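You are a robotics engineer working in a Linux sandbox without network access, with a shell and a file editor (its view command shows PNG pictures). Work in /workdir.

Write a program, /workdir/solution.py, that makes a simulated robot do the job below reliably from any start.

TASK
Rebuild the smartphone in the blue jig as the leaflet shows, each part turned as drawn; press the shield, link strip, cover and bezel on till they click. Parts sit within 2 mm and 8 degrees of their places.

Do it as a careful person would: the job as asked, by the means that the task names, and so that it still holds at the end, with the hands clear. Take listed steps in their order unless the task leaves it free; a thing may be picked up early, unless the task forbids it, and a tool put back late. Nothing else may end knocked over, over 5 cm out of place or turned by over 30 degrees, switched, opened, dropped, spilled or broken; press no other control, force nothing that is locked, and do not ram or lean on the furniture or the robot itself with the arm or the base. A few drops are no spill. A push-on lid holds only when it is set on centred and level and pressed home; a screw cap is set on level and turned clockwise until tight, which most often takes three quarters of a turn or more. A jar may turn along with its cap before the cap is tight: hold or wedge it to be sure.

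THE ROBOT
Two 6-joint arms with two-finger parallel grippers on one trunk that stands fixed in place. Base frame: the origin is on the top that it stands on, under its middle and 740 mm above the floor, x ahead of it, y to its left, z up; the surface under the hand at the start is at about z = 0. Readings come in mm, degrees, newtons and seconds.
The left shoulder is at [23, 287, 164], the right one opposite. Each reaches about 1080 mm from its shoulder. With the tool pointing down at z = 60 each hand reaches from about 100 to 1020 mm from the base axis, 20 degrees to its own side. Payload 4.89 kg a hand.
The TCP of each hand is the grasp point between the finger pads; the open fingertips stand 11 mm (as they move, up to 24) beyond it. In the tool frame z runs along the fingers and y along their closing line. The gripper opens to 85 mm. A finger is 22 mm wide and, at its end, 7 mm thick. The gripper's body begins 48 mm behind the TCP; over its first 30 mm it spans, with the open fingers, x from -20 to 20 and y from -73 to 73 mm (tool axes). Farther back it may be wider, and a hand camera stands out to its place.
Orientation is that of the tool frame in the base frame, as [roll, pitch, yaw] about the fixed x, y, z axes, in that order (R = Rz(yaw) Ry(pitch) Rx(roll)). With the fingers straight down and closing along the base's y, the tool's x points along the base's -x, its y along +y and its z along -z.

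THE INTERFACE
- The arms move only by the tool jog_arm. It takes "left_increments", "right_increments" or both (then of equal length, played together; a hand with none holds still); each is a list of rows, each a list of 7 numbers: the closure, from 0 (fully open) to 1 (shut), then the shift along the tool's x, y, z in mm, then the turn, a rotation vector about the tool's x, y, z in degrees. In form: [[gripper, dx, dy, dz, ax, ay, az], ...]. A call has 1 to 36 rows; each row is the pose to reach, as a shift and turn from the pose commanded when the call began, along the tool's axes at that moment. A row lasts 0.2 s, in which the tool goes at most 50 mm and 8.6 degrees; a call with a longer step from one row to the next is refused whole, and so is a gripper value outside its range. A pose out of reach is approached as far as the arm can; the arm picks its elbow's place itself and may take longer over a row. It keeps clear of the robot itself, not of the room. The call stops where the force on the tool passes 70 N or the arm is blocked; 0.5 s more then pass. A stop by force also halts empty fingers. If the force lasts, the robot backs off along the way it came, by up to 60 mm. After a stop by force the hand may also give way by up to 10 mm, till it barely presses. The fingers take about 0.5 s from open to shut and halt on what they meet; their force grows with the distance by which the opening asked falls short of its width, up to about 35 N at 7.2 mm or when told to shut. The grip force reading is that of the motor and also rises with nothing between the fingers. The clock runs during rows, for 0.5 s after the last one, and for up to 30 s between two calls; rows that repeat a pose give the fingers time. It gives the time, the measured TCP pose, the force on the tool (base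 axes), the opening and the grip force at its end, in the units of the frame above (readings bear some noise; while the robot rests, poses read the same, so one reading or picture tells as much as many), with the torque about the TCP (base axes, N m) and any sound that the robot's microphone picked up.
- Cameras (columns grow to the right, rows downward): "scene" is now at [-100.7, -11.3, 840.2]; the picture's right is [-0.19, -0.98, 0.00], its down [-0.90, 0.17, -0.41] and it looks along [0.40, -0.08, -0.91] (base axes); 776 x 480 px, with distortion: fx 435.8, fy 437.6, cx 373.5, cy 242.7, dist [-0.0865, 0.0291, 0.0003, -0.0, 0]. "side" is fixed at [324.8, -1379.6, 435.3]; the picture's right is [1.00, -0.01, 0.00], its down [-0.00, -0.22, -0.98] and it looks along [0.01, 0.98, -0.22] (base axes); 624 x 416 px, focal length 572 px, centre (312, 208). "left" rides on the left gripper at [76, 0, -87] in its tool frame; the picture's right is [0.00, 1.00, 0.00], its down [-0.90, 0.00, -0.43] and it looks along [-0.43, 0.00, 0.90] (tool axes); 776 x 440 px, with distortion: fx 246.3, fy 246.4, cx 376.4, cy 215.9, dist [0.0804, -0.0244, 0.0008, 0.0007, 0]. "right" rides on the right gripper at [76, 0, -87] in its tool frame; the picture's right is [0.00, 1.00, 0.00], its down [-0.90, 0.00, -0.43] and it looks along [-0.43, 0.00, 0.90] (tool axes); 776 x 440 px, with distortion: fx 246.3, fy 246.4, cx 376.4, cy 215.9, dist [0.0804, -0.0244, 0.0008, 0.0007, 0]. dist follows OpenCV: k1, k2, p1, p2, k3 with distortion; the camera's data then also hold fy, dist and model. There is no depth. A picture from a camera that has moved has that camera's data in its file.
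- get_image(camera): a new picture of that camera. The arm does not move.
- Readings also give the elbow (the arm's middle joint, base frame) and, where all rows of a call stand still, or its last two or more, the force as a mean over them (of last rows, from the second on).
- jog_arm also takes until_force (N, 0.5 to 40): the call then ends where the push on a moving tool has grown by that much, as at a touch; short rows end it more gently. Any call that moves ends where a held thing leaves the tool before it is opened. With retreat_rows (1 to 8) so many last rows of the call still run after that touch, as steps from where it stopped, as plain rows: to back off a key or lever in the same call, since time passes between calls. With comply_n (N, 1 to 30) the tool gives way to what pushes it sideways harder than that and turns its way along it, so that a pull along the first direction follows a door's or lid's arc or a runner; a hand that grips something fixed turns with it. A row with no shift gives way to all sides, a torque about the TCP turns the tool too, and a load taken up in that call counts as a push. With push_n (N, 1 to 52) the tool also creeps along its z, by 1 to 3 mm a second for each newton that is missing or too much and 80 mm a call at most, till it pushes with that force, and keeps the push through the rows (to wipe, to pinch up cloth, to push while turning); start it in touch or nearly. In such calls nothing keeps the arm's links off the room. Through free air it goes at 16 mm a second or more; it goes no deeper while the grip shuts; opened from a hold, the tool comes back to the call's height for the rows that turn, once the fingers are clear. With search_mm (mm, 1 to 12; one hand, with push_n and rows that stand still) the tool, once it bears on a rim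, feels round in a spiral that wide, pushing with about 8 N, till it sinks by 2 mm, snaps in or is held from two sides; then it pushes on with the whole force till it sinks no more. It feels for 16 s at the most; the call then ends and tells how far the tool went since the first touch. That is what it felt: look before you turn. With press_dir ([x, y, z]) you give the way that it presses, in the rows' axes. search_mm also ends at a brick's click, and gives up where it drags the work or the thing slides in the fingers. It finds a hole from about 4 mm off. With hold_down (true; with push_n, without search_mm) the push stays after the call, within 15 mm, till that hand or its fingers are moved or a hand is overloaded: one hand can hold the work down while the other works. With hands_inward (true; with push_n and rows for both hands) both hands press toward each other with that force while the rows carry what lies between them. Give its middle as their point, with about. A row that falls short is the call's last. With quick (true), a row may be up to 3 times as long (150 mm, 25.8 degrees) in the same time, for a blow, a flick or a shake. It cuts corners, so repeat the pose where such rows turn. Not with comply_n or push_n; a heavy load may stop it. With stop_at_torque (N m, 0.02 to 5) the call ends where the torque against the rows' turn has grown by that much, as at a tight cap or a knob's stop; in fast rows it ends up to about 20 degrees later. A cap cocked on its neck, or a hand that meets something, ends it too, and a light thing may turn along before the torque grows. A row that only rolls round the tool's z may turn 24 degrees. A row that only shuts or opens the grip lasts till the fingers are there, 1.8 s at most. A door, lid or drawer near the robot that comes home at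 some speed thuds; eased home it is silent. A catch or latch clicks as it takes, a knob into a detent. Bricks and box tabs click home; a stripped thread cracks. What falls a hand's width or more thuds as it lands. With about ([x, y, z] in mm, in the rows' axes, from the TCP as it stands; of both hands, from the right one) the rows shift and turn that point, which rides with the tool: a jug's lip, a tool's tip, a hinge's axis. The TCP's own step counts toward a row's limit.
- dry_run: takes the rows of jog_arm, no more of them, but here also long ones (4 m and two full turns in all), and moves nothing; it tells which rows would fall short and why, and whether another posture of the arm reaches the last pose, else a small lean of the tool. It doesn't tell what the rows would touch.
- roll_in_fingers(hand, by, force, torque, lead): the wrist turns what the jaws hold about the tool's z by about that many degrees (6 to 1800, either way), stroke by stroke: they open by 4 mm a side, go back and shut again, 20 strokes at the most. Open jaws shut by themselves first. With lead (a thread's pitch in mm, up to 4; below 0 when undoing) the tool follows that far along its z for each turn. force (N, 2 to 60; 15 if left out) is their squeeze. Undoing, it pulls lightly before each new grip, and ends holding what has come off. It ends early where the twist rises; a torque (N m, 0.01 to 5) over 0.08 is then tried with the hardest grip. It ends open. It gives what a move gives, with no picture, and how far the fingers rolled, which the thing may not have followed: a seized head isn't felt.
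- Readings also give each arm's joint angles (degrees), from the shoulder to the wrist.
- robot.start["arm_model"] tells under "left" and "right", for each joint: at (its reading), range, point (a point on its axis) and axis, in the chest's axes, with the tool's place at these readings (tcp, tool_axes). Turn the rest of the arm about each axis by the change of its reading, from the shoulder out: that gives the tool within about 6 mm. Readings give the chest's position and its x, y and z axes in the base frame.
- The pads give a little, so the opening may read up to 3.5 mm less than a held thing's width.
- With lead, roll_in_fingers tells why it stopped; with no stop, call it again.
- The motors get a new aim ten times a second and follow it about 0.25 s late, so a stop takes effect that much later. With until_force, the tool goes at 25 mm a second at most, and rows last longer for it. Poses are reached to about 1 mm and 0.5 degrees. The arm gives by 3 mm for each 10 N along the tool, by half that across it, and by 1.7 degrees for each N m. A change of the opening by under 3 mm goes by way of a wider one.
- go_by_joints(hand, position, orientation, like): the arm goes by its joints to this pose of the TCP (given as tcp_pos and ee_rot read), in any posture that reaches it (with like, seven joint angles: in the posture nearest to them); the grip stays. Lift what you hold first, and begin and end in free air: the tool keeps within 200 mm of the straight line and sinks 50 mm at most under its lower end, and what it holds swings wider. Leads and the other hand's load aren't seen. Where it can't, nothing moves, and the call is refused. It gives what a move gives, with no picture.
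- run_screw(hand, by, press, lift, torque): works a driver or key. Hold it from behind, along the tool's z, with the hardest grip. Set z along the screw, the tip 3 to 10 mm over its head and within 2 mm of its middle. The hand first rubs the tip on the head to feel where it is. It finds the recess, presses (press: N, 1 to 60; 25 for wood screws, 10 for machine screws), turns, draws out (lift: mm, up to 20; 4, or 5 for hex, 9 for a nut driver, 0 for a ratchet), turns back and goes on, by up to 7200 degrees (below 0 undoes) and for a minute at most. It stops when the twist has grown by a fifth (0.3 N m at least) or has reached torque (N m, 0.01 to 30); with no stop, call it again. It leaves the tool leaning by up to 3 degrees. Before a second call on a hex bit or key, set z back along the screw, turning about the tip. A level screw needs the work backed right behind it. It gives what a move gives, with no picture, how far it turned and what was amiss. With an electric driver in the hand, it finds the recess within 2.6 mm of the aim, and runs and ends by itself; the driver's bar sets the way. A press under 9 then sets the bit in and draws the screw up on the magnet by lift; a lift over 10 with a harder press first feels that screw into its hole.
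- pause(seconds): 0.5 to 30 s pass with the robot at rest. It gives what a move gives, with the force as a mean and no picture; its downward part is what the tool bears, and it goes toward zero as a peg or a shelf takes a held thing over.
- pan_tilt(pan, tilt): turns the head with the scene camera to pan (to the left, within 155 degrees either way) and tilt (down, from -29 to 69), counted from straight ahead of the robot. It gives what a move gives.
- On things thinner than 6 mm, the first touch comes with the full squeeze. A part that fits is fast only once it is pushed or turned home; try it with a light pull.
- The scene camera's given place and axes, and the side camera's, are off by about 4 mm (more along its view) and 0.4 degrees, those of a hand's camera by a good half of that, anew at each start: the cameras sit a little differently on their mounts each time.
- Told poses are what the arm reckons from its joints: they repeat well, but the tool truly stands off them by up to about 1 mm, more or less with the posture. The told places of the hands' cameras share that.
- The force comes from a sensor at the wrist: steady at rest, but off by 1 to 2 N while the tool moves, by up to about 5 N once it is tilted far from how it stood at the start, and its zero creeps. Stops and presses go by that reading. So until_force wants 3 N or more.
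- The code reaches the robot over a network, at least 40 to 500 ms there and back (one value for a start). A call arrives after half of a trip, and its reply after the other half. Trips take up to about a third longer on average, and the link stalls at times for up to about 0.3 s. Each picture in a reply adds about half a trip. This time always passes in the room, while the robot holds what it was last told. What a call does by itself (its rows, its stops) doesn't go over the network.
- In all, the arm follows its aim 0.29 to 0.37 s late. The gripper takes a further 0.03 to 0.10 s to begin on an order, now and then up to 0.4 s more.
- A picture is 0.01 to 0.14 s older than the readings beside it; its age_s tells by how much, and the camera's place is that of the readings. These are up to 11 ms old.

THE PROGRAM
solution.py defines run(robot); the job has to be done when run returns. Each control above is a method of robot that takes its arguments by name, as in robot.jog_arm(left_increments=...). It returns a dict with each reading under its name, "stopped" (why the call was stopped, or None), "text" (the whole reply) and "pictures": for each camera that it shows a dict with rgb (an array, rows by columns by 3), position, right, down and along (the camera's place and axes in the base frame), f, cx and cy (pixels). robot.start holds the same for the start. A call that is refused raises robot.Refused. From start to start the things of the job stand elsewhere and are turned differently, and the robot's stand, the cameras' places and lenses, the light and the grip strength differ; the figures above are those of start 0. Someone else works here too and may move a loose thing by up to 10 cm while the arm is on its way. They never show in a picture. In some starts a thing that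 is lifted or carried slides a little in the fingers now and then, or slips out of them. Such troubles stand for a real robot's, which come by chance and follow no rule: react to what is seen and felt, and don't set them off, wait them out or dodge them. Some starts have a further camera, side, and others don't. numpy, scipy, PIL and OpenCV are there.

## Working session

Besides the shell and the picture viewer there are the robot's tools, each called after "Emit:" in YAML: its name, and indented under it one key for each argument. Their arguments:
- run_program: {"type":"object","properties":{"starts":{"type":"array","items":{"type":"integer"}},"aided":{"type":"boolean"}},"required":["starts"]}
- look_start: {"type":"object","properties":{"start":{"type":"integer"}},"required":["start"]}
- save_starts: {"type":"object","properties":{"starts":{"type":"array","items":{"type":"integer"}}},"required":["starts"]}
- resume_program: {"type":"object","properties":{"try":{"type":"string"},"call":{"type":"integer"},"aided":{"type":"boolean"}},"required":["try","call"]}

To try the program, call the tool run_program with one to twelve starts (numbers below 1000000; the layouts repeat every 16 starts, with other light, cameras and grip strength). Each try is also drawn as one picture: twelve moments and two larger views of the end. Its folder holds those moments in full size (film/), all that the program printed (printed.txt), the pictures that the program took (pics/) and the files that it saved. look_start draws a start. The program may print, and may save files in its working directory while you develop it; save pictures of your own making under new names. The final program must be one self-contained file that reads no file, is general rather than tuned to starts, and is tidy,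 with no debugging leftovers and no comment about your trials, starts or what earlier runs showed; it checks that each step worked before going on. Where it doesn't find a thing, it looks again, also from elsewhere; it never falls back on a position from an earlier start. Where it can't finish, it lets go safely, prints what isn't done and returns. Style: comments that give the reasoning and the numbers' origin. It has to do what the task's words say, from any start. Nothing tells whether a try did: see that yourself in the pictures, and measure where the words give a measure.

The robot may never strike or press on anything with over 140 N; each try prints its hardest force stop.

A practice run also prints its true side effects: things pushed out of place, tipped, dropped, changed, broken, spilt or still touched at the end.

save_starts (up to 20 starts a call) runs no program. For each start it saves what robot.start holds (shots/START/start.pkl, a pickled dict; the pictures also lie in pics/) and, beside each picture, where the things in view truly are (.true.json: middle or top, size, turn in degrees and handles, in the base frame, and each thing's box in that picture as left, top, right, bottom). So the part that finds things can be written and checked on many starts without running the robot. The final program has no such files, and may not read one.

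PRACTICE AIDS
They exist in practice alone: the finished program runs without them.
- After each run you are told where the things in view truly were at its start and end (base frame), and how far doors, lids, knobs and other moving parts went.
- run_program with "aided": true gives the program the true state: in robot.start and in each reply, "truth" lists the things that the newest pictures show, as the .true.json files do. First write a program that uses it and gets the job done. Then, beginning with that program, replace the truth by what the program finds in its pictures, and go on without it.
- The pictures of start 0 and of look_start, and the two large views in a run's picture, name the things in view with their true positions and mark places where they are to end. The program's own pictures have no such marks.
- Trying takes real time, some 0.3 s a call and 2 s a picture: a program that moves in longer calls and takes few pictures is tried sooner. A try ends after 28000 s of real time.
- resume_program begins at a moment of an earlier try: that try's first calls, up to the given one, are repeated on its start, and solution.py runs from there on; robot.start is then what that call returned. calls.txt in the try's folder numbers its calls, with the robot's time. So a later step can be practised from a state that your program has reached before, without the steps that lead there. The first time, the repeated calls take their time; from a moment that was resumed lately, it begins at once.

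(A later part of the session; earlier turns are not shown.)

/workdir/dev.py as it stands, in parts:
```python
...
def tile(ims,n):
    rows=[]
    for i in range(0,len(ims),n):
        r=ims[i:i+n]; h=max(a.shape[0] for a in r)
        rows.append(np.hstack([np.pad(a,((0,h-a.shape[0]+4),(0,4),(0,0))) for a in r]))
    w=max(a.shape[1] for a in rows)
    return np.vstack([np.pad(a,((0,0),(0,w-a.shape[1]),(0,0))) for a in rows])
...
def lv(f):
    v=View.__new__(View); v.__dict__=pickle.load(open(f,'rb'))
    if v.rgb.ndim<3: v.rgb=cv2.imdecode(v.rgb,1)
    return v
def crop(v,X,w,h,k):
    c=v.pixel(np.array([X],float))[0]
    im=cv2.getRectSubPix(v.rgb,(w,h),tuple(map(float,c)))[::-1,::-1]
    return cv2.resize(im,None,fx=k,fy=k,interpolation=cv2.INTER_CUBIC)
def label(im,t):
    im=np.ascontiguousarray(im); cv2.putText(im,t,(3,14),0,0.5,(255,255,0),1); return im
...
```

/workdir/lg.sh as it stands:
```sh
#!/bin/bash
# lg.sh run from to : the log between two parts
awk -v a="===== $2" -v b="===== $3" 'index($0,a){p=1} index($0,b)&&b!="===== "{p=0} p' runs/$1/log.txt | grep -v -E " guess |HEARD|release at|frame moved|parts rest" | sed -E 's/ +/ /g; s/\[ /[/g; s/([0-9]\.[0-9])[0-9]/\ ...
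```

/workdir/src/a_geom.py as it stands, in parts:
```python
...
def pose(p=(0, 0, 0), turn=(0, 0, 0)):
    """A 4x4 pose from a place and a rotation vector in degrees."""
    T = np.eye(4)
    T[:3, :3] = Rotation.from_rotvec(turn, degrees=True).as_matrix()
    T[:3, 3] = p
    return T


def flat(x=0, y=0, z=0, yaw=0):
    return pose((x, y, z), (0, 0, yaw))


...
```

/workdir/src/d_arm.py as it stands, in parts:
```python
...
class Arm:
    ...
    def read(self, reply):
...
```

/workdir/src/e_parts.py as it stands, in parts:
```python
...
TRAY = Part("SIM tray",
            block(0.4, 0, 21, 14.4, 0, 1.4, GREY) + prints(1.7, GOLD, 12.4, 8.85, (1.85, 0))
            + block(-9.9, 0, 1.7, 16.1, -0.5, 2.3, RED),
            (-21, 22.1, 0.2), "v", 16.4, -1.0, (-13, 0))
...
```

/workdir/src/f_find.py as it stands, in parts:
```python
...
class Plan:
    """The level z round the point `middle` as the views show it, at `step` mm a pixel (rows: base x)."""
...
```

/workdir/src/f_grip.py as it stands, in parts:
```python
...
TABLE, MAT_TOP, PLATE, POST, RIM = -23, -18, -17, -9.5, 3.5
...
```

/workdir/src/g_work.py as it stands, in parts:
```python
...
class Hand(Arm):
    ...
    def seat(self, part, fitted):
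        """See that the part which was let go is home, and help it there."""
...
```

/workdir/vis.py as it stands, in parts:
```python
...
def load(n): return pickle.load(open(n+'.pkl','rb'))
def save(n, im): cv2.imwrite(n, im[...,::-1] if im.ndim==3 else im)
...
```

```bash
cd /workdir; for s in 200 201 202 203 204 205 206 207 209 210 211; do echo "--- $s"; grep -E "TROUBLE|FAILED|CRASH|Error|NOT THERE|STOPPED|MOVED|SLID|WIDTH|NUDGED" runs/030_start$s/log.txt | sed -E 's/ +/ /g' | awk '{k=$2" "$3" "$4; if (k!=p) print; p=k}' | cut -c1-120 | head -14; done
```

```text
--- 200
234 NOT THERE it is not to be seen there
236 CRASH Traceback (most recent call last):
389 NUDGED [ 0.9 -0. 0. ] [-0.33 0.1 -0. ] from [16.45 57.17 4.18] to [15.23 57.47 3.98] [-0.9 -3.4 5.4]
475 NUDGED [-0. -0. 0.] [-1.83 -0.1 -0. ] from [-4.08 44.31 5.58] to [-5.89 43.81 4.78] [-1. -2. 7.8]
574 TROUBLE it does not sit in its place
595 TROUBLE the fingers find no room round it
648 FAILED flash it could not be fitted
690 NOT THERE it is not on its post
733 NUDGED [-0. -0. 0.] [-2.54 -0.11 -0. ] from [-20.19 -42.37 5.68] to [-23.55 -43.07 3.88] [-0.8 -2.7 4.5]
753 MOVED parts rest [267.0, 151.0, 7.0] -67.0 -> [159.0, -218.0, 8.0] -68.0 0
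906 NOT THERE it is not on its post
928 SLID
958 MOVED parts rest [159.0, -218.0, 8.0] -68.0 -> [267.0, 151.0, 7.0] -67.0 0
1014 SLID
--- 201
578 NOT THERE it is not on its post
598 SLID
698 TROUBLE its red cap is not at the frame's wall
712 NOT THERE it is not to be seen there
814 TROUBLE the fingers find no room round it
873 FAILED SIM tray it could not be fitted
--- 202
176 MOVED parts rest [252.0, 144.0, 7.0] -86.0 -> [329.0, -246.0, 8.0] -93.0 0
267 CRASH Traceback (most recent call last):
 if o and k != TRUE.get(NOW["part"], NOW["part"]) and (norm(np.subtract(o["centre"], t["centre"])) > 2.5 or abs(o["tilt"
KeyError: 'tilt'
280 CRASH Traceback (most recent call last):
 if o and k != TRUE.get(NOW["part"], NOW["part"]) and (norm(np.subtract(o["centre"], t["centre"])) > 2.5 or abs(o["tilt"
KeyError: 'tilt'
368 NUDGED [-0. -0. 0.] [-0.2 -0.43 -0. ] from [-4.32 57.37 4.09] to [-4.43 56.71 3.68] [ 1.1 -0.6 6.1]
461 MOVED parts rest [252.0, 144.0, 7.0] -86.0 -> [329.0, -246.0, 8.0] -93.0 0
662 NOT THERE it is not on its post
693 MOVED parts rest [329.0, -246.0, 8.0] -93.0 -> [252.0, 144.0, 7.0] -86.0 0
693 SLID
706 MOVED parts rest [252.0, 144.0, 7.0] -86.0 -> [329.0, -246.0, 8.0] -93.0 0
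726 CRASH Traceback (most recent call last):
--- 203
279 SLID
578 NOT THERE it is not on its post
606 SLID
--- 204
--- 205
210 NOT THERE what lies there looks more like the loudspeaker
219 NOT THERE it is not to be seen there
273 NOT THERE what lies there looks more like the earpiece
292 NOT THERE it is not to be seen there
374 SLID
442 TROUBLE the left hand did not get to [ 575. -113. 71.]: None
498 FAILED small camera it could not be fitted
643 MOVED parts rest [266.0, -226.0, 8.0] -91.0 -> [255.0, 108.0, 7.0] -82.0 0
681 NOT THERE it is not to be seen there
707 NOT THERE what lies there looks more like the flash
731 TROUBLE the left hand did not get to [ 566. -221. 70.]: None
747 NOT THERE it is not to be seen there
774 NOT THERE what lies there looks more like the flash
798 TROUBLE the left hand did not get to [ 566. -221. 70.]: None
--- 206
443 MOVED parts rest [291.0, 119.0, 7.0] -96.0 -> [278.0, -227.0, 8.0] -98.0 0
--- 207
222 NOT THERE it is not on its post
406 MOVED parts rest [227.0, -221.0, 8.0] -82.0 -> [284.0, 169.0, 7.0] -105.0 0
470 NUDGED [-0. -0.2 0. ] [ 0.01 -1.42 -0. ] from [-21.29 -56.84 5.19] to [-20.89 -58.85 4.98] [1.7 1.5 5.8]
567 TROUBLE it does not sit in its place
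595 WIDTH 8.1 11
595 TROUBLE it is not in the fingers
627 WIDTH 8.1 11
627 TROUBLE it is not in the fingers
663 WIDTH 8.8 11
663 TROUBLE it is not in the fingers
668 FAILED headphone socket it could not be fitted
779 MOVED parts rest [227.0, -221.0, 8.0] -82.0 -> [284.0, 169.0, 7.0] -105.0 0
866 NOT THERE it is not on its post
898 SLID
--- 209
280 SLID
445 MOVED parts rest [282.0, 131.0, 7.0] -93.0 -> [274.0, -248.0, 8.0] -113.0 0
589 NOT THERE it is not on its post
618 SLID
625 MOVED parts rest [274.0, -248.0, 8.0] -113.0 -> [282.0, 131.0, 7.0] -93.0 0
--- 210
239 NOT THERE it is not on its post
373 NUDGED [-0. -0. 0.] [-0.22 0.33 -0. ] from [-3.59 56.4 4.27] to [-4. 57.7 3.97] [-1.1 -1.9 6.3]
477 MOVED parts rest [199.0, 132.0, 7.0] -90.0 -> [189.0, -232.0, 8.0] -77.0 0
616 NOT THERE it is not on its post
618 MOVED parts rest [199.0, 132.0, 7.0] -90.0 -> [189.0, -232.0, 8.0] -77.0 0
--- 211
201 NOT THERE it is not to be seen there
461 NUDGED [-0. -0. 0.] [ 0.59 -0.66 -0. ] from [-21.79 -42.38 4.18] to [-19.89 -43.64 3.87] [1.2 1.5 6.1]
639 SLID
716 NOT THERE it is not to be seen there
```

View /workdir/runs/030_start208/film.png

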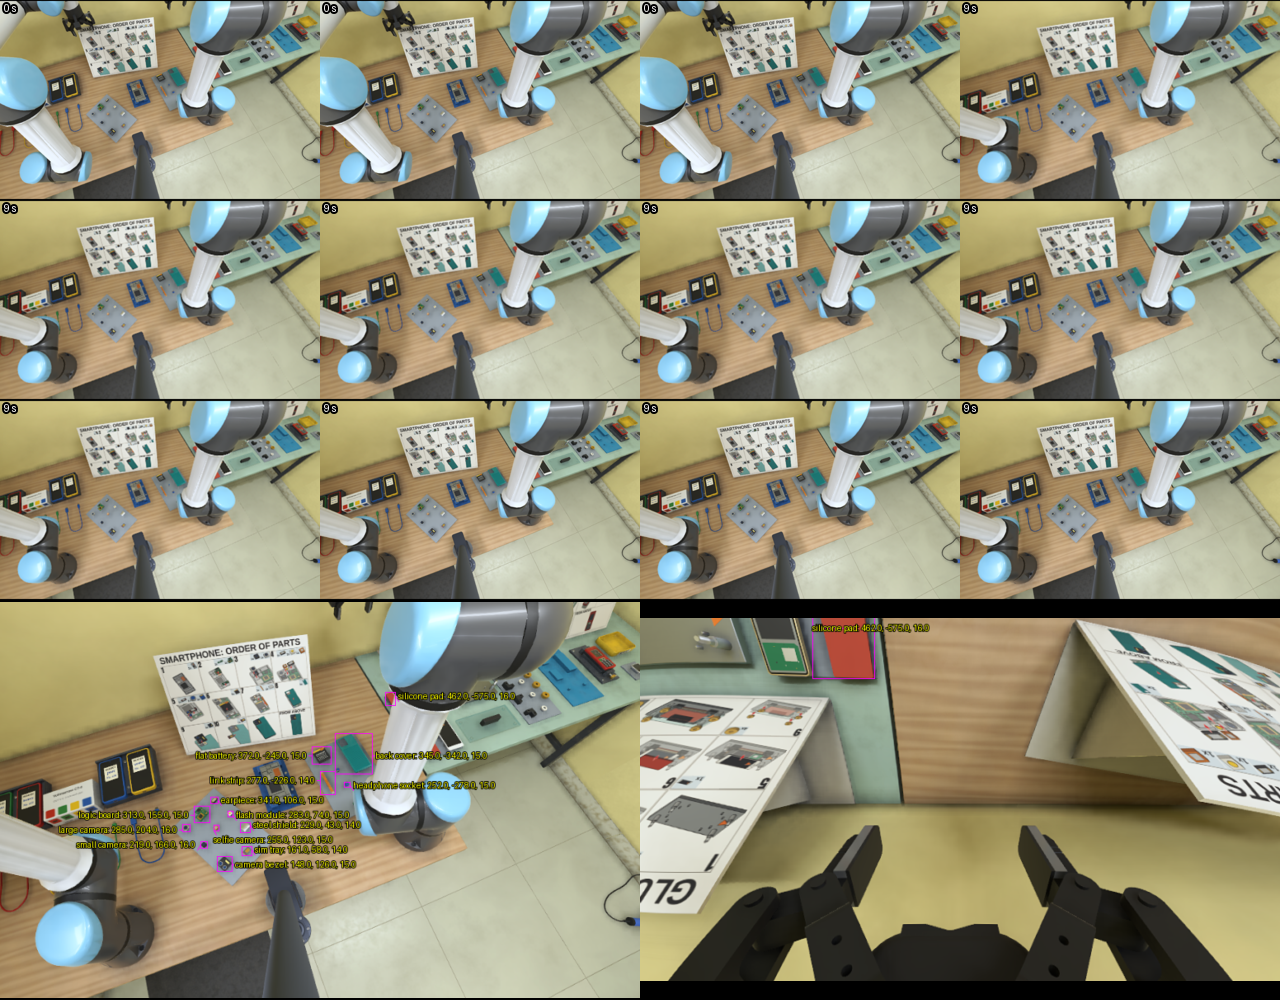

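```bash
cd /workdir && cat runs/030_start208/log.txt runs/030_start208/calls.txt; ls runs/030_start208/pics runs/030_start208/film; ls shots | tr '\n' ' '
```

```text
9    STOPPED stopped in row 36 (left hand): the force on the tool passed its limit at 70 N (the readings are from after the stop); the commanded pose is now the measured one [262.6 903.6 432.8] 85.2
1 1.0 s go_by_joints
2 8.9 s jog_arm
runs/030_start208/film:
00_0s.png
01_0s.png
02_0s.png
03_9s.png
04_9s.png
05_9s.png
06_9s.png
07_9s.png
08_9s.png
09_9s.png
10_9s.png
11_9s.png

runs/030_start208/pics:
000_left.json
000_left.png
000_right.json
000_right.png
000_scene.json
000_scene.png
000_side.json
000_side.png
0 1 10 11 12 13 14 15 2 3 4 5 6 7 8 9 
```

Emit:
save_starts:
  starts: [208,224,225,226,227,228,229,230,231,232,233,234,235,236,237,238,239,240,256,272]

```text
shots/208: start.pkl, pics/000_scene.true.json, pics/000_right.true.json, pics/000_left.true.json, pics/000_side.true.json
shots/224: start.pkl, pics/000_scene.true.json, pics/000_right.true.json, pics/000_left.true.json, pics/000_side.true.json
shots/225: start.pkl, pics/000_scene.true.json, pics/000_right.true.json, pics/000_left.true.json, pics/000_side.true.json
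shots/226: start.pkl, pics/000_scene.true.json, pics/000_right.true.json, pics/000_left.true.json, pics/000_side.true.json
shots/227: start.pkl, pics/000_scene.true.json, pics/000_right.true.json, pics/000_left.true.json, pics/000_side.true.json
shots/228: start.pkl, pics/000_scene.true.json, pics/000_right.true.json, pics/000_left.true.json, pics/000_side.true.json
shots/229: start.pkl, pics/000_scene.true.json, pics/000_right.true.json, pics/000_left.true.json, pics/000_side.true.json
shots/230: start.pkl, pics/000_scene.true.json, pics/000_right.true.json, pics/000_left.true.json, pics/000_side.true.json
shots/231: start.pkl, pics/000_scene.true.json, pics/000_right.true.json, pics/000_left.true.json, pics/000_side.true.json
shots/232: start.pkl, pics/000_scene.true.json, pics/000_right.true.json, pics/000_left.true.json, pics/000_side.true.json
shots/233: start.pkl, pics/000_scene.true.json, pics/000_right.true.json, pics/000_left.true.json, pics/000_side.true.json
shots/234: start.pkl, pics/000_scene.true.json, pics/000_right.true.json, pics/000_left.true.json, pics/000_side.true.json
shots/235: start.pkl, pics/000_scene.true.json, pics/000_right.true.json, pics/000_left.true.json, pics/000_side.true.json
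shots/236: start.pkl, pics/000_scene.true.json, pics/000_right.true.json, pics/000_left.true.json, pics/000_side.true.json
shots/237: start.pkl, pics/000_scene.true.json, pics/000_right.true.json, pics/000_left.true.json, pics/000_side.true.json
shots/238: start.pkl, pics/000_scene.true.json, pics/000_right.true.json, pics/000_left.true.json, pics/000_side.true.json
shots/239: start.pkl, pics/000_scene.true.json, pics/000_right.true.json, pics/000_left.true.json, pics/000_side.true.json
shots/240: start.pkl, pics/000_scene.true.json, pics/000_right.true.json, pics/000_left.true.json, pics/000_side.true.json
shots/256: start.pkl, pics/000_scene.true.json, pics/000_right.true.json, pics/000_left.true.json, pics/000_side.true.json
shots/272: start.pkl, pics/000_scene.true.json, pics/000_right.true.json, pics/000_left.true.json, pics/000_side.true.json
```

```bash
cd /workdir && cat > t47.py <<'EOF'
from dev import *
import os
ims=[]
for s in [0,208,224,240,256,272]:
    st=pickle.load(open(f'shots/{s}/start.pkl','rb'))
    print(s, st['left_tcp_pos'], st['right_tcp_pos'], st['left_elbow'], list(st['pictures']))
    P=st['pictures']
    ims.append(label(cv2.resize(P['scene']['rgb'],(582,360)),str(s)))
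    ims.append(cv2.resize(P['side']['rgb'],(540,360)) if 'side' in P else np.zeros((360,540,3),np.uint8))
save('tmp/a.png',tile(ims[:8],2))
EOF
python3 t47.py
```

```text
0 [541.0, 148.3, 312.8] [657.2, -444.3, 276.8] [101.9, 401.0, 586.9] ['scene', 'right', 'left', 'side']
208 [640.4, 95.8, 262.7] [626.5, -430.9, 284.5] [213.0, 364.0, 556.9] ['scene', 'right', 'left', 'side']
224 [612.4, 166.7, 303.4] [564.2, -386.7, 309.6] [158.1, 392.1, 577.0] ['scene', 'right', 'left', 'side']
240 [553.5, 91.2, 260.4] [458.3, -323.7, 361.0] [144.8, 381.2, 578.9] ['scene', 'right', 'left', 'side']
256 [552.5, 97.0, 319.4] [501.4, -251.2, 280.6] [134.9, 384.8, 581.0] ['scene', 'right', 'left', 'side']
272 [555.2, 82.6, 349.5] [560.8, -364.9, 277.9] [142.9, 380.0, 578.8] ['scene', 'right', 'left', 'side']
```

View /workdir/tmp/a.png

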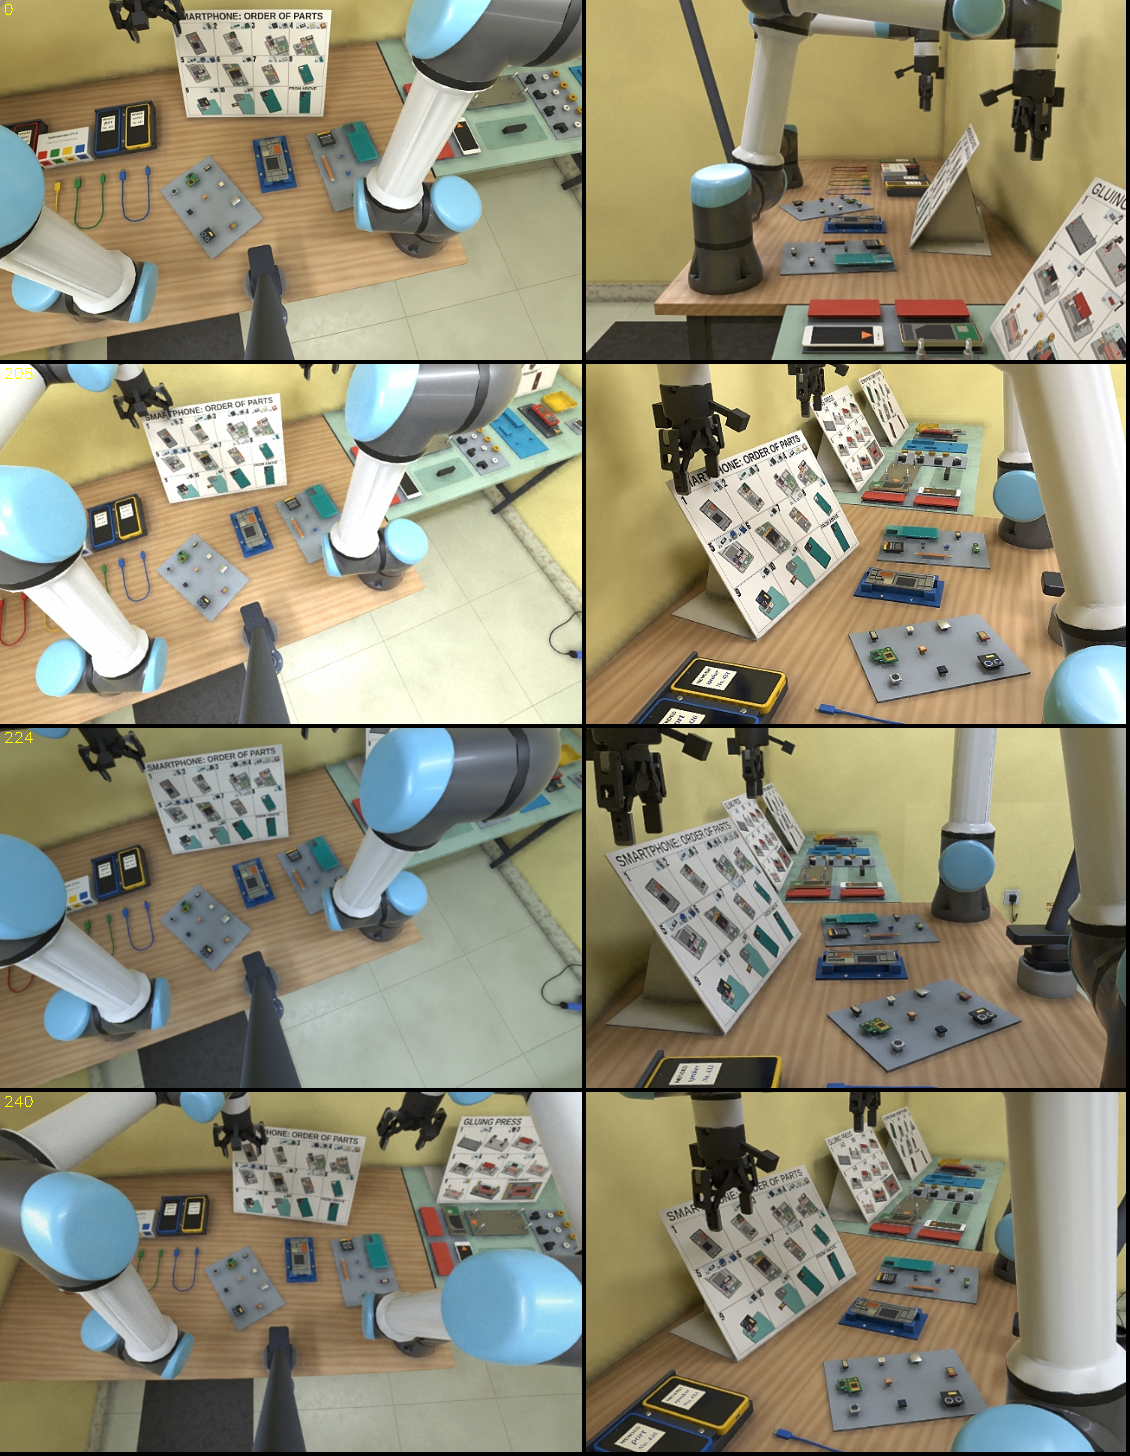

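```bash
cd /workdir && head -75 runs/030_start205/log.txt | sed -E 's/ +/ /g; s/\[ /[/g; s/([0-9]\.[0-9])[0-9]/\1/g; s/\.0([],])/\1/g' | cut -c1-140
```

```text
26 scene 0.7 [325.6 -80.9 23. 0. 0. -88.3 ]
44 jig 0.7 [325.9 -78.5 23. 0. 0. -88.4]
82 scatter 0.2
82 mount [75.76, -1.49, -87.47, -19.78, -19.75, 88.16] frame [326.97, -79.91, 22.7, 0, 0, -89.85]
111 DRIFT [-1.4 -1.0 -0.9 ]
117 jig 0.7 [323.9 -80.5 23. 0. 0. -88.4]
155 scatter 0.2
155 mount [75.19, -0.62, -87.96, -19.6, -20.08, 88.37] frame [326.99, -80.07, 22.8, 0, 0, -89.98]
191 mat 0.6 [257.0 110.6 97.7 ] 169.7 248.5
191 mat 0.4 [519. -76.4 17.2] 140.0 278.5
191 stock earpiece [350.0 64.6 -82.3 ] ([350, 65, 15], -81.0)
191 stock flash [284.0 55.6 -82.3 ] ([285, 56, 15], -87.0)
191 stock logic board [343.5 120.6 -82.3 ] ([343, 120, 15], -78.0)
191 stock large camera [335.0 175.6 -82.3 ] ([335, 176, 16], -78.0)
191 stock steel shield [223.5 47.8 -82.3 ] ([223, 47, 14], -82.0)
191 stock selfie camera [277.0 111.6 -82.3 ] ([277, 111, 15], -78.0)
191 stock SIM tray [167.3 87.9 -82.3 ] ([165, 87, 14], -82.0)
191 stock camera bezel [181.5 155.7 -82.3 ] ([179, 154, 15], -82.0)
191 stock small camera [556. -50.4 -162.7] ([260, 165, 16], -82.0)
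191 stock battery [495.9 -151.8 -162.7] ([359, -184, 15], -88.0)
191 stock back cover [528.0 -197.7 -162.7] ([321, -277, 15], -91.0)
191 stock charging board [567.9 -83.2 -162.7] ([168, -207, 15], -91.0)
191 stock headphone socket [495. -67.4 -162.7] ([237, -203, 15], -95.0)
191 stock loudspeaker [547.9 -119.5 -162.7] ([207, -274, 15], -88.0)
191 stock vibration motor [157.0 19.6 -82.3 ] ([291, -204, 15], -93.0)
191 ===== charging board cpu 19.2
191 guess charging board [567.9 -83.2 -162.7]
210 spot 0.5 [582.1 -62.4 17.1 117.5]
210 NOT THERE what lies there looks more like the loudspeaker
219 truly ([168, -207, 15], -91, 'tilt', 0)
219 spot 0.4 [525.0 -89.7 10.8 0. ]
219 NOT THERE it is not to be seen there
219 guess charging board [281.3 105.1 -82.3 ]
237 spot 0.4 [277.8 103.8 17.1 -102.8]
237 NOT THERE it is not to be seen there
248 truly ([168, -207, 15], -91, 'tilt', 0)
248 spot 0.4 [283.6 62.2 13.8 73.4]
248 NOT THERE it is not to be seen there
248 guess charging board [352.6 59.7 -82.3 ]
262 spot 0.4 [355.8 62.8 17.1 -44]
262 NOT THERE it is not to be seen there
273 truly ([168, -207, 15], -91, 'tilt', 0)
273 spot 0.5 [341.7 63.1 4.8 176.3]
273 NOT THERE what lies there looks more like the earpiece
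273 guess charging board [193.1 158.2 -82.3 ]
292 spot 0.3 [158.8 147.1 17.1 -7.3]
292 NOT THERE it is not to be seen there
302 truly ([168, -207, 15], -91, 'tilt', 0)
302 spot 0.3 [182.2 147.3 13.8 0. ]
302 NOT THERE it is not to be seen there
336 guess charging board [168.3 -207.1 -95.2]
354 truly ([168, -207, 15], -91, 'tilt', 0)
354 spot 0.8 [167.3 -208.1 19.8 -88.1]
354 charging board found at [168.2 -207.6 13.3 4.4 -4.7 -90] tilt 5.8
354 way (0, 0) [-0. 0. -1.] True 12.4
370 grip 12.3 12.4 [0. -0.3 0.2] off [-0.1 -0.3 -1.1]
374 in hand [-0.0 -0.4] [-0. 1] 12.3 ([270, -86, 35], -90, 'tilt', 1) [269.8 -86.2 33.5 -90.1 ]
374 SLID
381 release at [-0.0 -0.1 5.0 1.2 -1.1 -0] [0.1 -0.6 -0.1]
392 lies [-0.1 -0.2 0.3 2.2 -0.7 0.6] rise [-0.2 0.2 0.3 0.8] ([270, -86, 25], -90, 'tilt', 0)
392 ===== logic board cpu 43.9
392 guess logic board [343.5 120.6 -82.3 ]
403 spot 0.8 [343.1 120.2 17.1 -80. ]
406 spot 0.7 [342.7 121.6 17.1 -70. ]
406 logic board at [342.6 120.0 13.9 -78.2] rough 9.6 0.1 ([343, 120, 15], -78, 'tilt', 0)
413 grip 35.6 35.8 [0. -0.6 0.5] off [0.1 0.1 0.1]
417 in hand [0.1 -0.1] [0. 0] 35.6 ([359, -90, 34], -90, 'tilt', 0) [358.9 -89.8 32.0 -89.8 ]
421 release at [-0.0 0.0 3.4 0.1 -0.1 0.2 ] [-0.6 -0.1 -0.1]
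431 lies [0.2 0.4 -0.0 -0.6 0.1 0.1] rise [0.1 -0.2 0.1 -0.3 ] ([359, -90, 25], -90, 'tilt', 0)
431 ===== small camera cpu 44.8
431 guess small camera [556. -50.4 -162.7]
442 TROUBLE the left hand did not get to [575. -113. 71.]: None
448 guess small camera [556. -50.4 -162.7]
459 TROUBLE the left hand did not get to [575. -113. 71.]: None
465 guess small camera [556. -50.4 -162.7]
```

```bash
cd /workdir && sed -n '27,62p' runs/030_start200/log.txt | sed -E 's/ +/ /g; s/\[ /[/g; s/([0-9]\.[0-9])[0-9]/\1/g; s/\.0([],])/\1/g' | cut -c1-160;  ./lg.sh 030_start200 flash headphone | head -32
```

```text
170 guess charging board [62.8 -239.4 -67.4]
201 DRIFT [-1.6 1.9 -2.7 ]
202 guess charging board [128.9 -290.0 -67.4]
234 spot 0.4 [129.9 -282.4 17.5 -14.6]
234 NOT THERE it is not to be seen there
236 DRIFT [-0.3 5.5 0.4]
236 CRASH Traceback (most recent call last):
 File "solution.py", line 1325, in run
 job.install(part)
 ~~~~~~~~~~~^^^^^^
 File "solution.py", line 1225, in install
 G, on_post = self.locate(part)
 ~~~~~~~~~~~^^^^^^
 File "solution.py", line 1211, in locate
 G = hand.measure(part, G, top[0], PARTS) if on_post else hand.examine(part, G, poses, PARTS)
 ~~~~~~~~~~~~^^^^^^^^^^^^^^^^^^^^^^^
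 File "solution.py", line 850, in examine
 self.go(T, TRAVEL)
 ~~~~~~~^^^^^^^^^^^
 File "solution.py", line 340, in go
 self.follow(self.route(T, over))
 ~~~~~~~~~~~^^^^^^^^^^^^^^^^^^^^^
 File "solution.py", line 347, in follow
 self.settle(T)
 ~~~~~~~~~~~^^^
 File "solution.py", line 361, in settle
 self.read(self.robot.go_by_joints(
 ~~~~~~~~~~~~~~~~~~~~~~~^
 hand=self.side, position=T[:3, 3].tolist(), like=self.reply[self.side + "_joint angles"],
 ^^^^^^^^^^^^^^^^^^^^^^^^^^^^^^^^^^^^^^^^^^^^^^^^^^^^^^^^^^^^^^^^^^^^^^^^^^^^^^^^^^^^^^^^^
 orientation=Rotation.from_matrix(T[:3, :3]).as_euler("xyz", degrees=True).tolist()))
 ^^^^^^^^^^^^^^^^^^^^^^^^^^^^^^^^^^^^^^^^^^^^^^^^^^^^^^^^^^^^^^^^^^^^^^^^^^^^^^^^^^^
 ~~~~~~~~~~~~^^
432 ===== flash cpu 22.5
441 spot 0.9 [309.1 107.8 17.9 12.8]
443 spot 0.9 [309.3 107.3 17.9 25.7]
443 flash at [309.2 108.1 14.3 -71.2] rough 14.7 0.1 ([309, 108, 15], -71, 'tilt', 0)
449 grip 11.2 11 [-0.2 0.8 1.1] off [0.3 -0.1 -0]
452 in hand [-0.0 -2.2] [-0.3 -0.1] 11.2 ([321, -26, 36], -89, 'tilt', 4) [321.4 -25.8 33.8 -89.9 ]
464 lies [1. -0.1 1.2 2.2 -8.7 -0.3] rise [0.1 0.5 1.7 2.2] ([321, -26, 26], -91, 'tilt', 10)
475 NUDGED [-0. -0. 0.] [-1.8 -0.1 -0. ] from [-4.0 44.3 5.5] to [-5.8 43.8 4.7] [-1. -2. 7.8]
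483 lies [0.9 -0.3 1.4 1.8 -8.3 -0.1] rise [0.4 0.7 2.0 2.3] ([321, -26, 26], -91, 'tilt', 10)
494 NUDGED [-0. -0. 0.] [-1.8 0.1 -0. ] from [-3.9 44.3 5.5] to [-6.5 44.4 4.4] [-1.2 -1.7 7.7]
502 lies [0.9 -0.3 1.4 1.6 -8.6 -0.5] rise [0.4 0.7 2.0 2.3] ([321, -26, 26], -91, 'tilt', 10)
514 NUDGED [-0. -0. 0.] [-1.7 0.2 -0. ] from [-3.9 43.7 5.7] to [-6.6 44.1 4.6] [-1.2 -2. 5.3]
521 lies [0.9 -0.3 1.4 2.0 -8.6 -0.1] rise [0.3 0.7 1.9 2.3] ([321, -26, 26], -91, 'tilt', 10)
533 NUDGED [-0. -0. 0.] [-1.8 0.1 -0. ] from [-4.2 43.9 5.4] to [-6.5 44.3 4.5] [-0.9 -1.6 5.3]
541 lies [0.9 -0.1 1.2 2.2 -8.8 -0.4] rise [0.1 0.5 1.8 2.2] ([321, -26, 26], -91, 'tilt', 10)
552 NUDGED [-0. -0. 0.] [-1.7 -0.1 -0. ] from [-4.2 44.0 5.3] to [-6.2 43.6 4.3] [-1.2 -2.2 5.5]
560 lies [0.9 -0.2 1.4 1.2 -8.5 -0.4] rise [0.5 0.7 2.1 2.3] ([321, -26, 26], -91, 'tilt', 10)
572 NUDGED [-0. -0. 0.] [-1.7 0.1 -0. ] from [-4.3 44.3 5.6] to [-6.7 44.5 4.3] [-0.7 -2.3 5.4]
574 TROUBLE it does not sit in its place
581 gone 119.3352
581 changes 1.2 112.8 [([327, -32], 1279039), ([316, 98], 17032), ([185, 191], 9120)]
595 truly ([321, -26, 25], -90, 'tilt', 0)
595 spot 0.9 [320.7 -25.4 26.2 0. ]
595 flash found at [320.9 -25.7 24.1 0.3 0.6 0.1] tilt 0.7
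595 TROUBLE the fingers find no room round it
606 gone 19.64286
619 truly ([321, -26, 25], -90, 'tilt', 0)
619 spot 0.9 [320.6 -26. 26.2 0. ]
619 flash found at [320.8 -25.9 24.0 -0.8 1.4 0.2] tilt 1.7
619 TROUBLE the fingers find no room round it
630 gone 27.58904
630 changes 1.3 32.3 [([322, -32], 298670), ([225, -12], 49231), ([232, -54], 48874)]
```

```bash
cd /workdir && ./lg.sh 030_start207 headphone vibration | grep -v -E "spot|gone|changes"| head -32; ./lg.sh 030_start201 SIM "" | head -12; ./lg.sh 030_start205 steel back | grep -v -E "spot|gone" | head -48; grep -h " cap " runs/030*/log.txt
```

```text
429 ===== headphone socket cpu 27.5
438 headphone socket at [193.2 -203.7 15.2 -85.7] rough 14.8 0.3 ([194, -203, 15], -86, 'tilt', 0)
444 grip 10.9 11 [-0.1 0. 0.2] off [0.6 0.4 0.1]
447 in hand [0.0 -1.7] [0.0 -0] 10.9 ([222, -9, 34], -90, 'tilt', 0) [220.9 -9.2 31.4 -90.1 ]
460 lies [0.0 0.6 1.0 7.4 0.8 0.1] rise [0.2 1.8 0.1 1.7] ([221, -9, 26], -90, 'tilt', 8)
470 NUDGED [-0. -0.2 0. ] [0.0 -1.4 -0. ] from [-21.2 -56.8 5.1] to [-20.8 -58.8 4.9] [1.7 1.5 5.8]
478 lies [0.0 0.9 0.8 7.1 1.1 0.2] rise [0.1 1.7 -0.0 1.5] ([221, -9, 26], -90, 'tilt', 8)
489 NUDGED [-0. -0.2 0. ] [0.1 -1.7 -0. ] from [-21.0 -56.6 5.1] to [-20.6 -59.1 4.4] [2.2 2.7 8. ]
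496 lies [0.0 0.8 0.8 6.9 0.7 0] rise [0.1 1.6 0.0 1.5] ([221, -9, 26], -90, 'tilt', 8)
508 NUDGED [-0. -0.2 0. ] [0.0 -1.6 -0. ] from [-21.1 -56.6 5.3] to [-20.7 -59. 4.7] [1.8 0.3 5.3]
515 lies [0.4 0.8 1.1 7.1 0.9 -0.2] rise [0.3 1.9 0.2 1.7] ([221, -9, 26], -90, 'tilt', 8)
526 NUDGED [-0. -0.2 0. ] [-0.3 -1.6 -0. ] from [-20.9 -56.5 5.4] to [-21.1 -59.2 4.7] [0.9 1.2 4.9]
534 lies [0.4 0.7 1.0 7.2 0.5 -0] rise [0.3 1.8 0.1 1.7] ([221, -9, 26], -90, 'tilt', 8)
545 NUDGED [-0. -0.2 0. ] [-0.3 -1.5 -0. ] from [-21.1 -56.9 5.2] to [-21.0 -58.4 4.7] [1.3 1. 5.8]
553 lies [0.3 0.7 0.8 7.1 0.7 -0.2] rise [0.0 1.6 -0.0 1.4] ([221, -9, 26], -90, 'tilt', 8)
564 NUDGED [-0. -0.2 0. ] [-0.2 -1.5 -0. ] from [-20.8 -56.7 5.3] to [-20.7 -58.7 4.8] [0.9 -0.3 5.1]
567 TROUBLE it does not sit in its place
584 truly ([221, -9, 26], -90, 'tilt', 8)
584 headphone socket found at [221.0 -9.5 24.7 8.1 -4.2 -89.6] tilt 8.2
584 way (0, 2) [0. 10. 1.9] False 11
593 TOUCHED 0.1 [0. 0.8 1.3]
595 WIDTH 8.1 11
595 TROUBLE it is not in the fingers
615 truly ([221, -8, 25], -90, 'tilt', 0)
615 headphone socket found at [301.5 -38.6 23.6 1.3 19.7 177.9] tilt 12.7
615 way (0, 3) [0. 15.3 1.4] False 11
627 WIDTH 8.1 11
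627 TROUBLE it is not in the fingers
648 truly ([220, -8, 25], -90, 'tilt', 0)
648 headphone socket found at [358.4 -33.3 14.2 2.3 -19.5 -89.6] tilt 17.6
648 way (0, 1) [0. 8. 0.] False 11
663 WIDTH 8.8 11
656 ===== SIM tray cpu 35.1
664 spot 0.9 [209.6 112.7 15.8 -97.3 ]
666 spot 0.8 [208.8 112.9 15.8 -87.5]
666 SIM tray at [209.2 112.9 13.7 -91.8] rough 13.4 0.7 ([209, 113, 14], -91, 'tilt', 0)
671 grip 16.3 16.4 [0.3 0.3 0. ] off [-0.0 0.0 -0]
673 in hand [-0.0 -0.4] [0.0 -0] 16.3 ([299, 16, 27], -90, 'tilt', 1) [298.4 16.0 25.9 -90. ]
681 nose 0 0 [-18.9 21.7 0.2] [-0.5 0.7 0.5]
691 pushed [-31.2 21.7 -2.1] [-0.1 1.2 0.1]
698 cap 4.4 [-3.2 -0.2]
698 TROUBLE its red cap is not at the frame's wall
704 gone 108.7165
704 changes 1.0 71.3 [([221, 108], 262341), ([304, -1], 24336), ([212, 129], 7736)]
1579 ===== steel shield cpu 129.1
1593 steel shield at [223.1 47.2 12.7 -82.2] rough 12.7 0.1 ([223, 48, 14], -82, 'tilt', 0)
1600 grip 22.0 22 [0.9 -0.9 0.6] off [0.1 0.0 -0]
1604 STOPPED stopped in row 9 (left hand): the held thing left the tool; the commanded pose is now the measured one [319.7 -52.1 56.5] 22.4
1604 TROUBLE the left hand did not get to [352. -85. 56.]: stopped in row 9 (left hand): the held thing left the tool; the commanded pose is now the m
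1614 changes 1.6 123.1 [([318, -39], 1183394), ([237, 46], 186332), ([292, -93], 4106)]
1632 truly ([315, -39, 14], -98, 'tilt', 103)
1632 steel shield found at [351.0 -62.5 23.8 -1.5 -0.8 0.1] tilt 1.7
1632 TROUBLE the fingers find no room round it
1664 truly ([315, -39, 14], -98, 'tilt', 103)
1664 steel shield found at [348.3 -61.4 20.9 -11.1 9.5 89.6] tilt 13.2
1664 TROUBLE the fingers find no room round it
1695 truly ([315, -39, 14], -98, 'tilt', 103)
1695 steel shield found at [348.5 -61.5 21.5 -10.6 4.6 90.1] tilt 10.4
1695 TROUBLE the fingers find no room round it
1702 FAILED steel shield it could not be fitted
1702 ===== link strip cpu 138.9
1723 truly ([268, -154, 14], -91, 'tilt', 0)
1723 link strip found at [267.8 -152.6 14.0 -4.5 3.4 88.9] tilt 5.1
1723 way (0, 0) [-0. -0. -2.5] True 8
1743 WIDTH 5.2 8
1743 TROUBLE it is not in the fingers
1751 changes 2.4 192.3 [([267, -143], 3333848)]
1764 truly ([268, -146, 6], 89, 'tilt', 180)
1764 link strip found at [267.4 -146.1 4.8 -9.9 11.3 89. ] tilt 13.5
1764 way (0, -5) [-0. -32. 1.4] False 8
1777 TOUCHED -6.0 [0.6 -1.3 0.2]
1780 way (0, -6) [-0. -34. 1.4] False 8
1786 TOUCHED -6.1 [0.8 -0.3 1.2]
1789 way (0, -7) [-0. -40. 1.3] False 8
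1796 TOUCHED -1.2 [0.7 -0.4 0.9]
1798 TROUBLE the fingers find no room round it
1820 truly ([268, -146, 6], 89, 'tilt', 180)
1820 link strip found at [267.2 -146.2 5.0 -13.4 15.3 88.6] tilt 18.4
1820 TROUBLE the fingers find no room round it
1847 truly ([268, -146, 6], 89, 'tilt', 180)
1847 link strip found at [267.4 -146.2 5. -14.9 15.3 88.3] tilt 19.3
1847 TROUBLE the fingers find no room round it
1858 FAILED link strip it could not be fitted
1054  cap 15.0 [ 0.12 -0.38]
698  cap 4.44 [-3.2  -0.27]
698 TROUBLE its red cap is not at the frame's wall
782  cap 8.31 [ 0.22 -0.58]
736  cap 17.56 [ 0.1 -0.3]
713  cap 15.25 [ 0.12 -0.38]
2083  cap 23.94 [ 0.08 -0.41]
727  cap 14.06 [-1.28 -0.35]
1028  cap 7.06 [-0.88  0.1 ]
724  cap 12.12 [ 0.84 -0.38]
742  cap 17.62 [-0.01 -0.21]
767  cap 11.62 [0.56 0.  ]
```

```bash
cd /workdir && cat t40.py; grep -h " mat " runs/030*/log.txt | awk '{print $3}' | tr '\n' ' '; cat > t48.py <<'EOF'
from dev import *
import re,sys
def frames(r):
    log=open(r+'/log.txt').read()
    return [(eval(a),eval(b)) for a,b in re.findall(r'mount (\[.*?\]) frame (\[.*?\])',log)]
if __name__=='__main__':
    ims=[]
    for s in (205,202):
        r=f'runs/030_start{s}'; f=frames(r)[1][1]; F=pose(f[:3],f[3:])
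        V=[lv(x) for x in sorted(glob.glob(r+'/*_start_survey.pkl'))]
        P=Plan(V,F[:2,3]-30,F[2,3]+MAT_TOP,(500,900),1)
        ims.append(label(P.rgb[::-1,::-1].astype(np.uint8),f'{s} {len(V)}'))
    save('tmp/a.png',tile(ims,1))
EOF
python3 t48.py
```

```text
from t30 import *
def note(*a): pass
def true_any(p): return None
def one(r):
    fr=D[r]['fr']; t=time.time()
    J=Job.__new__(Job); J.left=Hand.__new__(Hand); J.left.frame=flat(*fr,23,-90); J.mats=[]; J.places={}
    J.take_stock([mk(v) for v in D[r]['V']])
    bad=[(p.name,six(J.posts[p])[[0,1,5]].round().tolist() if p in J.posts else None,six(D[r]['G'][p.name])[[0,1,5]].round().tolist()) for p in PARTS if p.name in D[r]['G'] and (p not in J.posts or norm(J.posts[p][:2,3]-D[r]['G'][p.name][:2,3])>9 or abs(wrap(yaw_of(J.posts[p])-yaw_of(D[r]['G'][p.name])))>25)]
    rank={p.name:[norm(H[:2,3]-D[r]["G"][p.name][:2,3])<12 for q,H in J.sightings if q is p] for p in PARTS}; rank={n:(v.index(True) if any(v) else 9) for n,v in rank.items() if not (v and v[0])}
    return r,rank,bad,[(round(norm(m[0]-m[1])),round(norm(m[1]-m[2]))) for m in J.mats],round(time.time()-t,1)
import dev; dev.note=note; dev.true_any=true_any
if __name__=='__main__':
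    for r in Pool(2).map(one,RUNS): print(r)
0.59 0.52 0.55 0.55 0.64 0.47 0.61 0.5 0.52 0.49 0.62 0.42 0.53 0.49 0.61 0.52 0.6 0.46 0.62 0.52 0.6 0.49 
```

View /workdir/tmp/a.png

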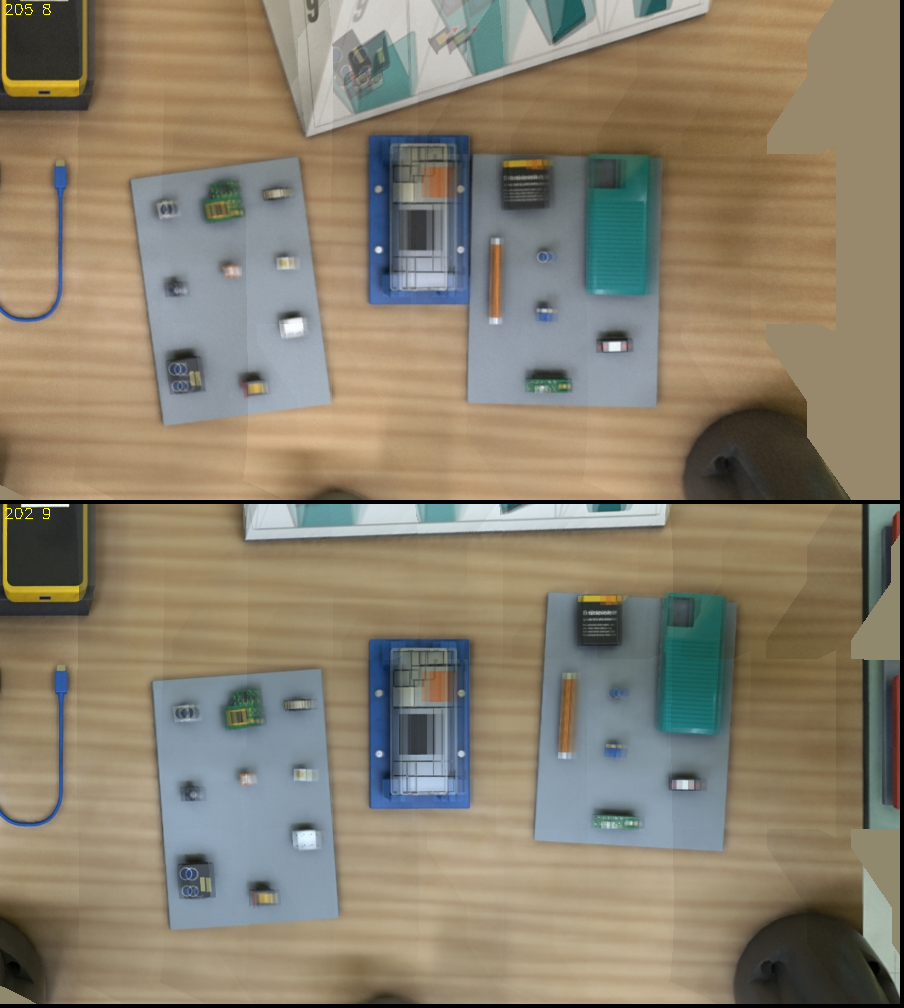

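```bash
cd /workdir && cat > t49.py <<'EOF'
from t48 import *
ims=[]
for r in sorted(glob.glob('runs/030*')):
    fs=sorted(glob.glob(r+'/*_slide_in.pkl'))
    if not fs: continue
    f=frames(r)[1][1]; F=pose(f[:3],f[3:]); v=lv(fs[0])
    cap=F@TRAY.seat@flat(-9.9,0,2.3)
    P=Plan([v],cap[:2,3],cap[2,3],(40,40),0.25)
    ims.append(label(P.rgb[::-1,::-1].astype(np.uint8).copy(),r[-3:])); ims.append(crop(v,cap[:3,3],54,54,3))
save('tmp/a.png',tile(ims,8))
EOF
python3 t49.py
```

```text
(no output)
```

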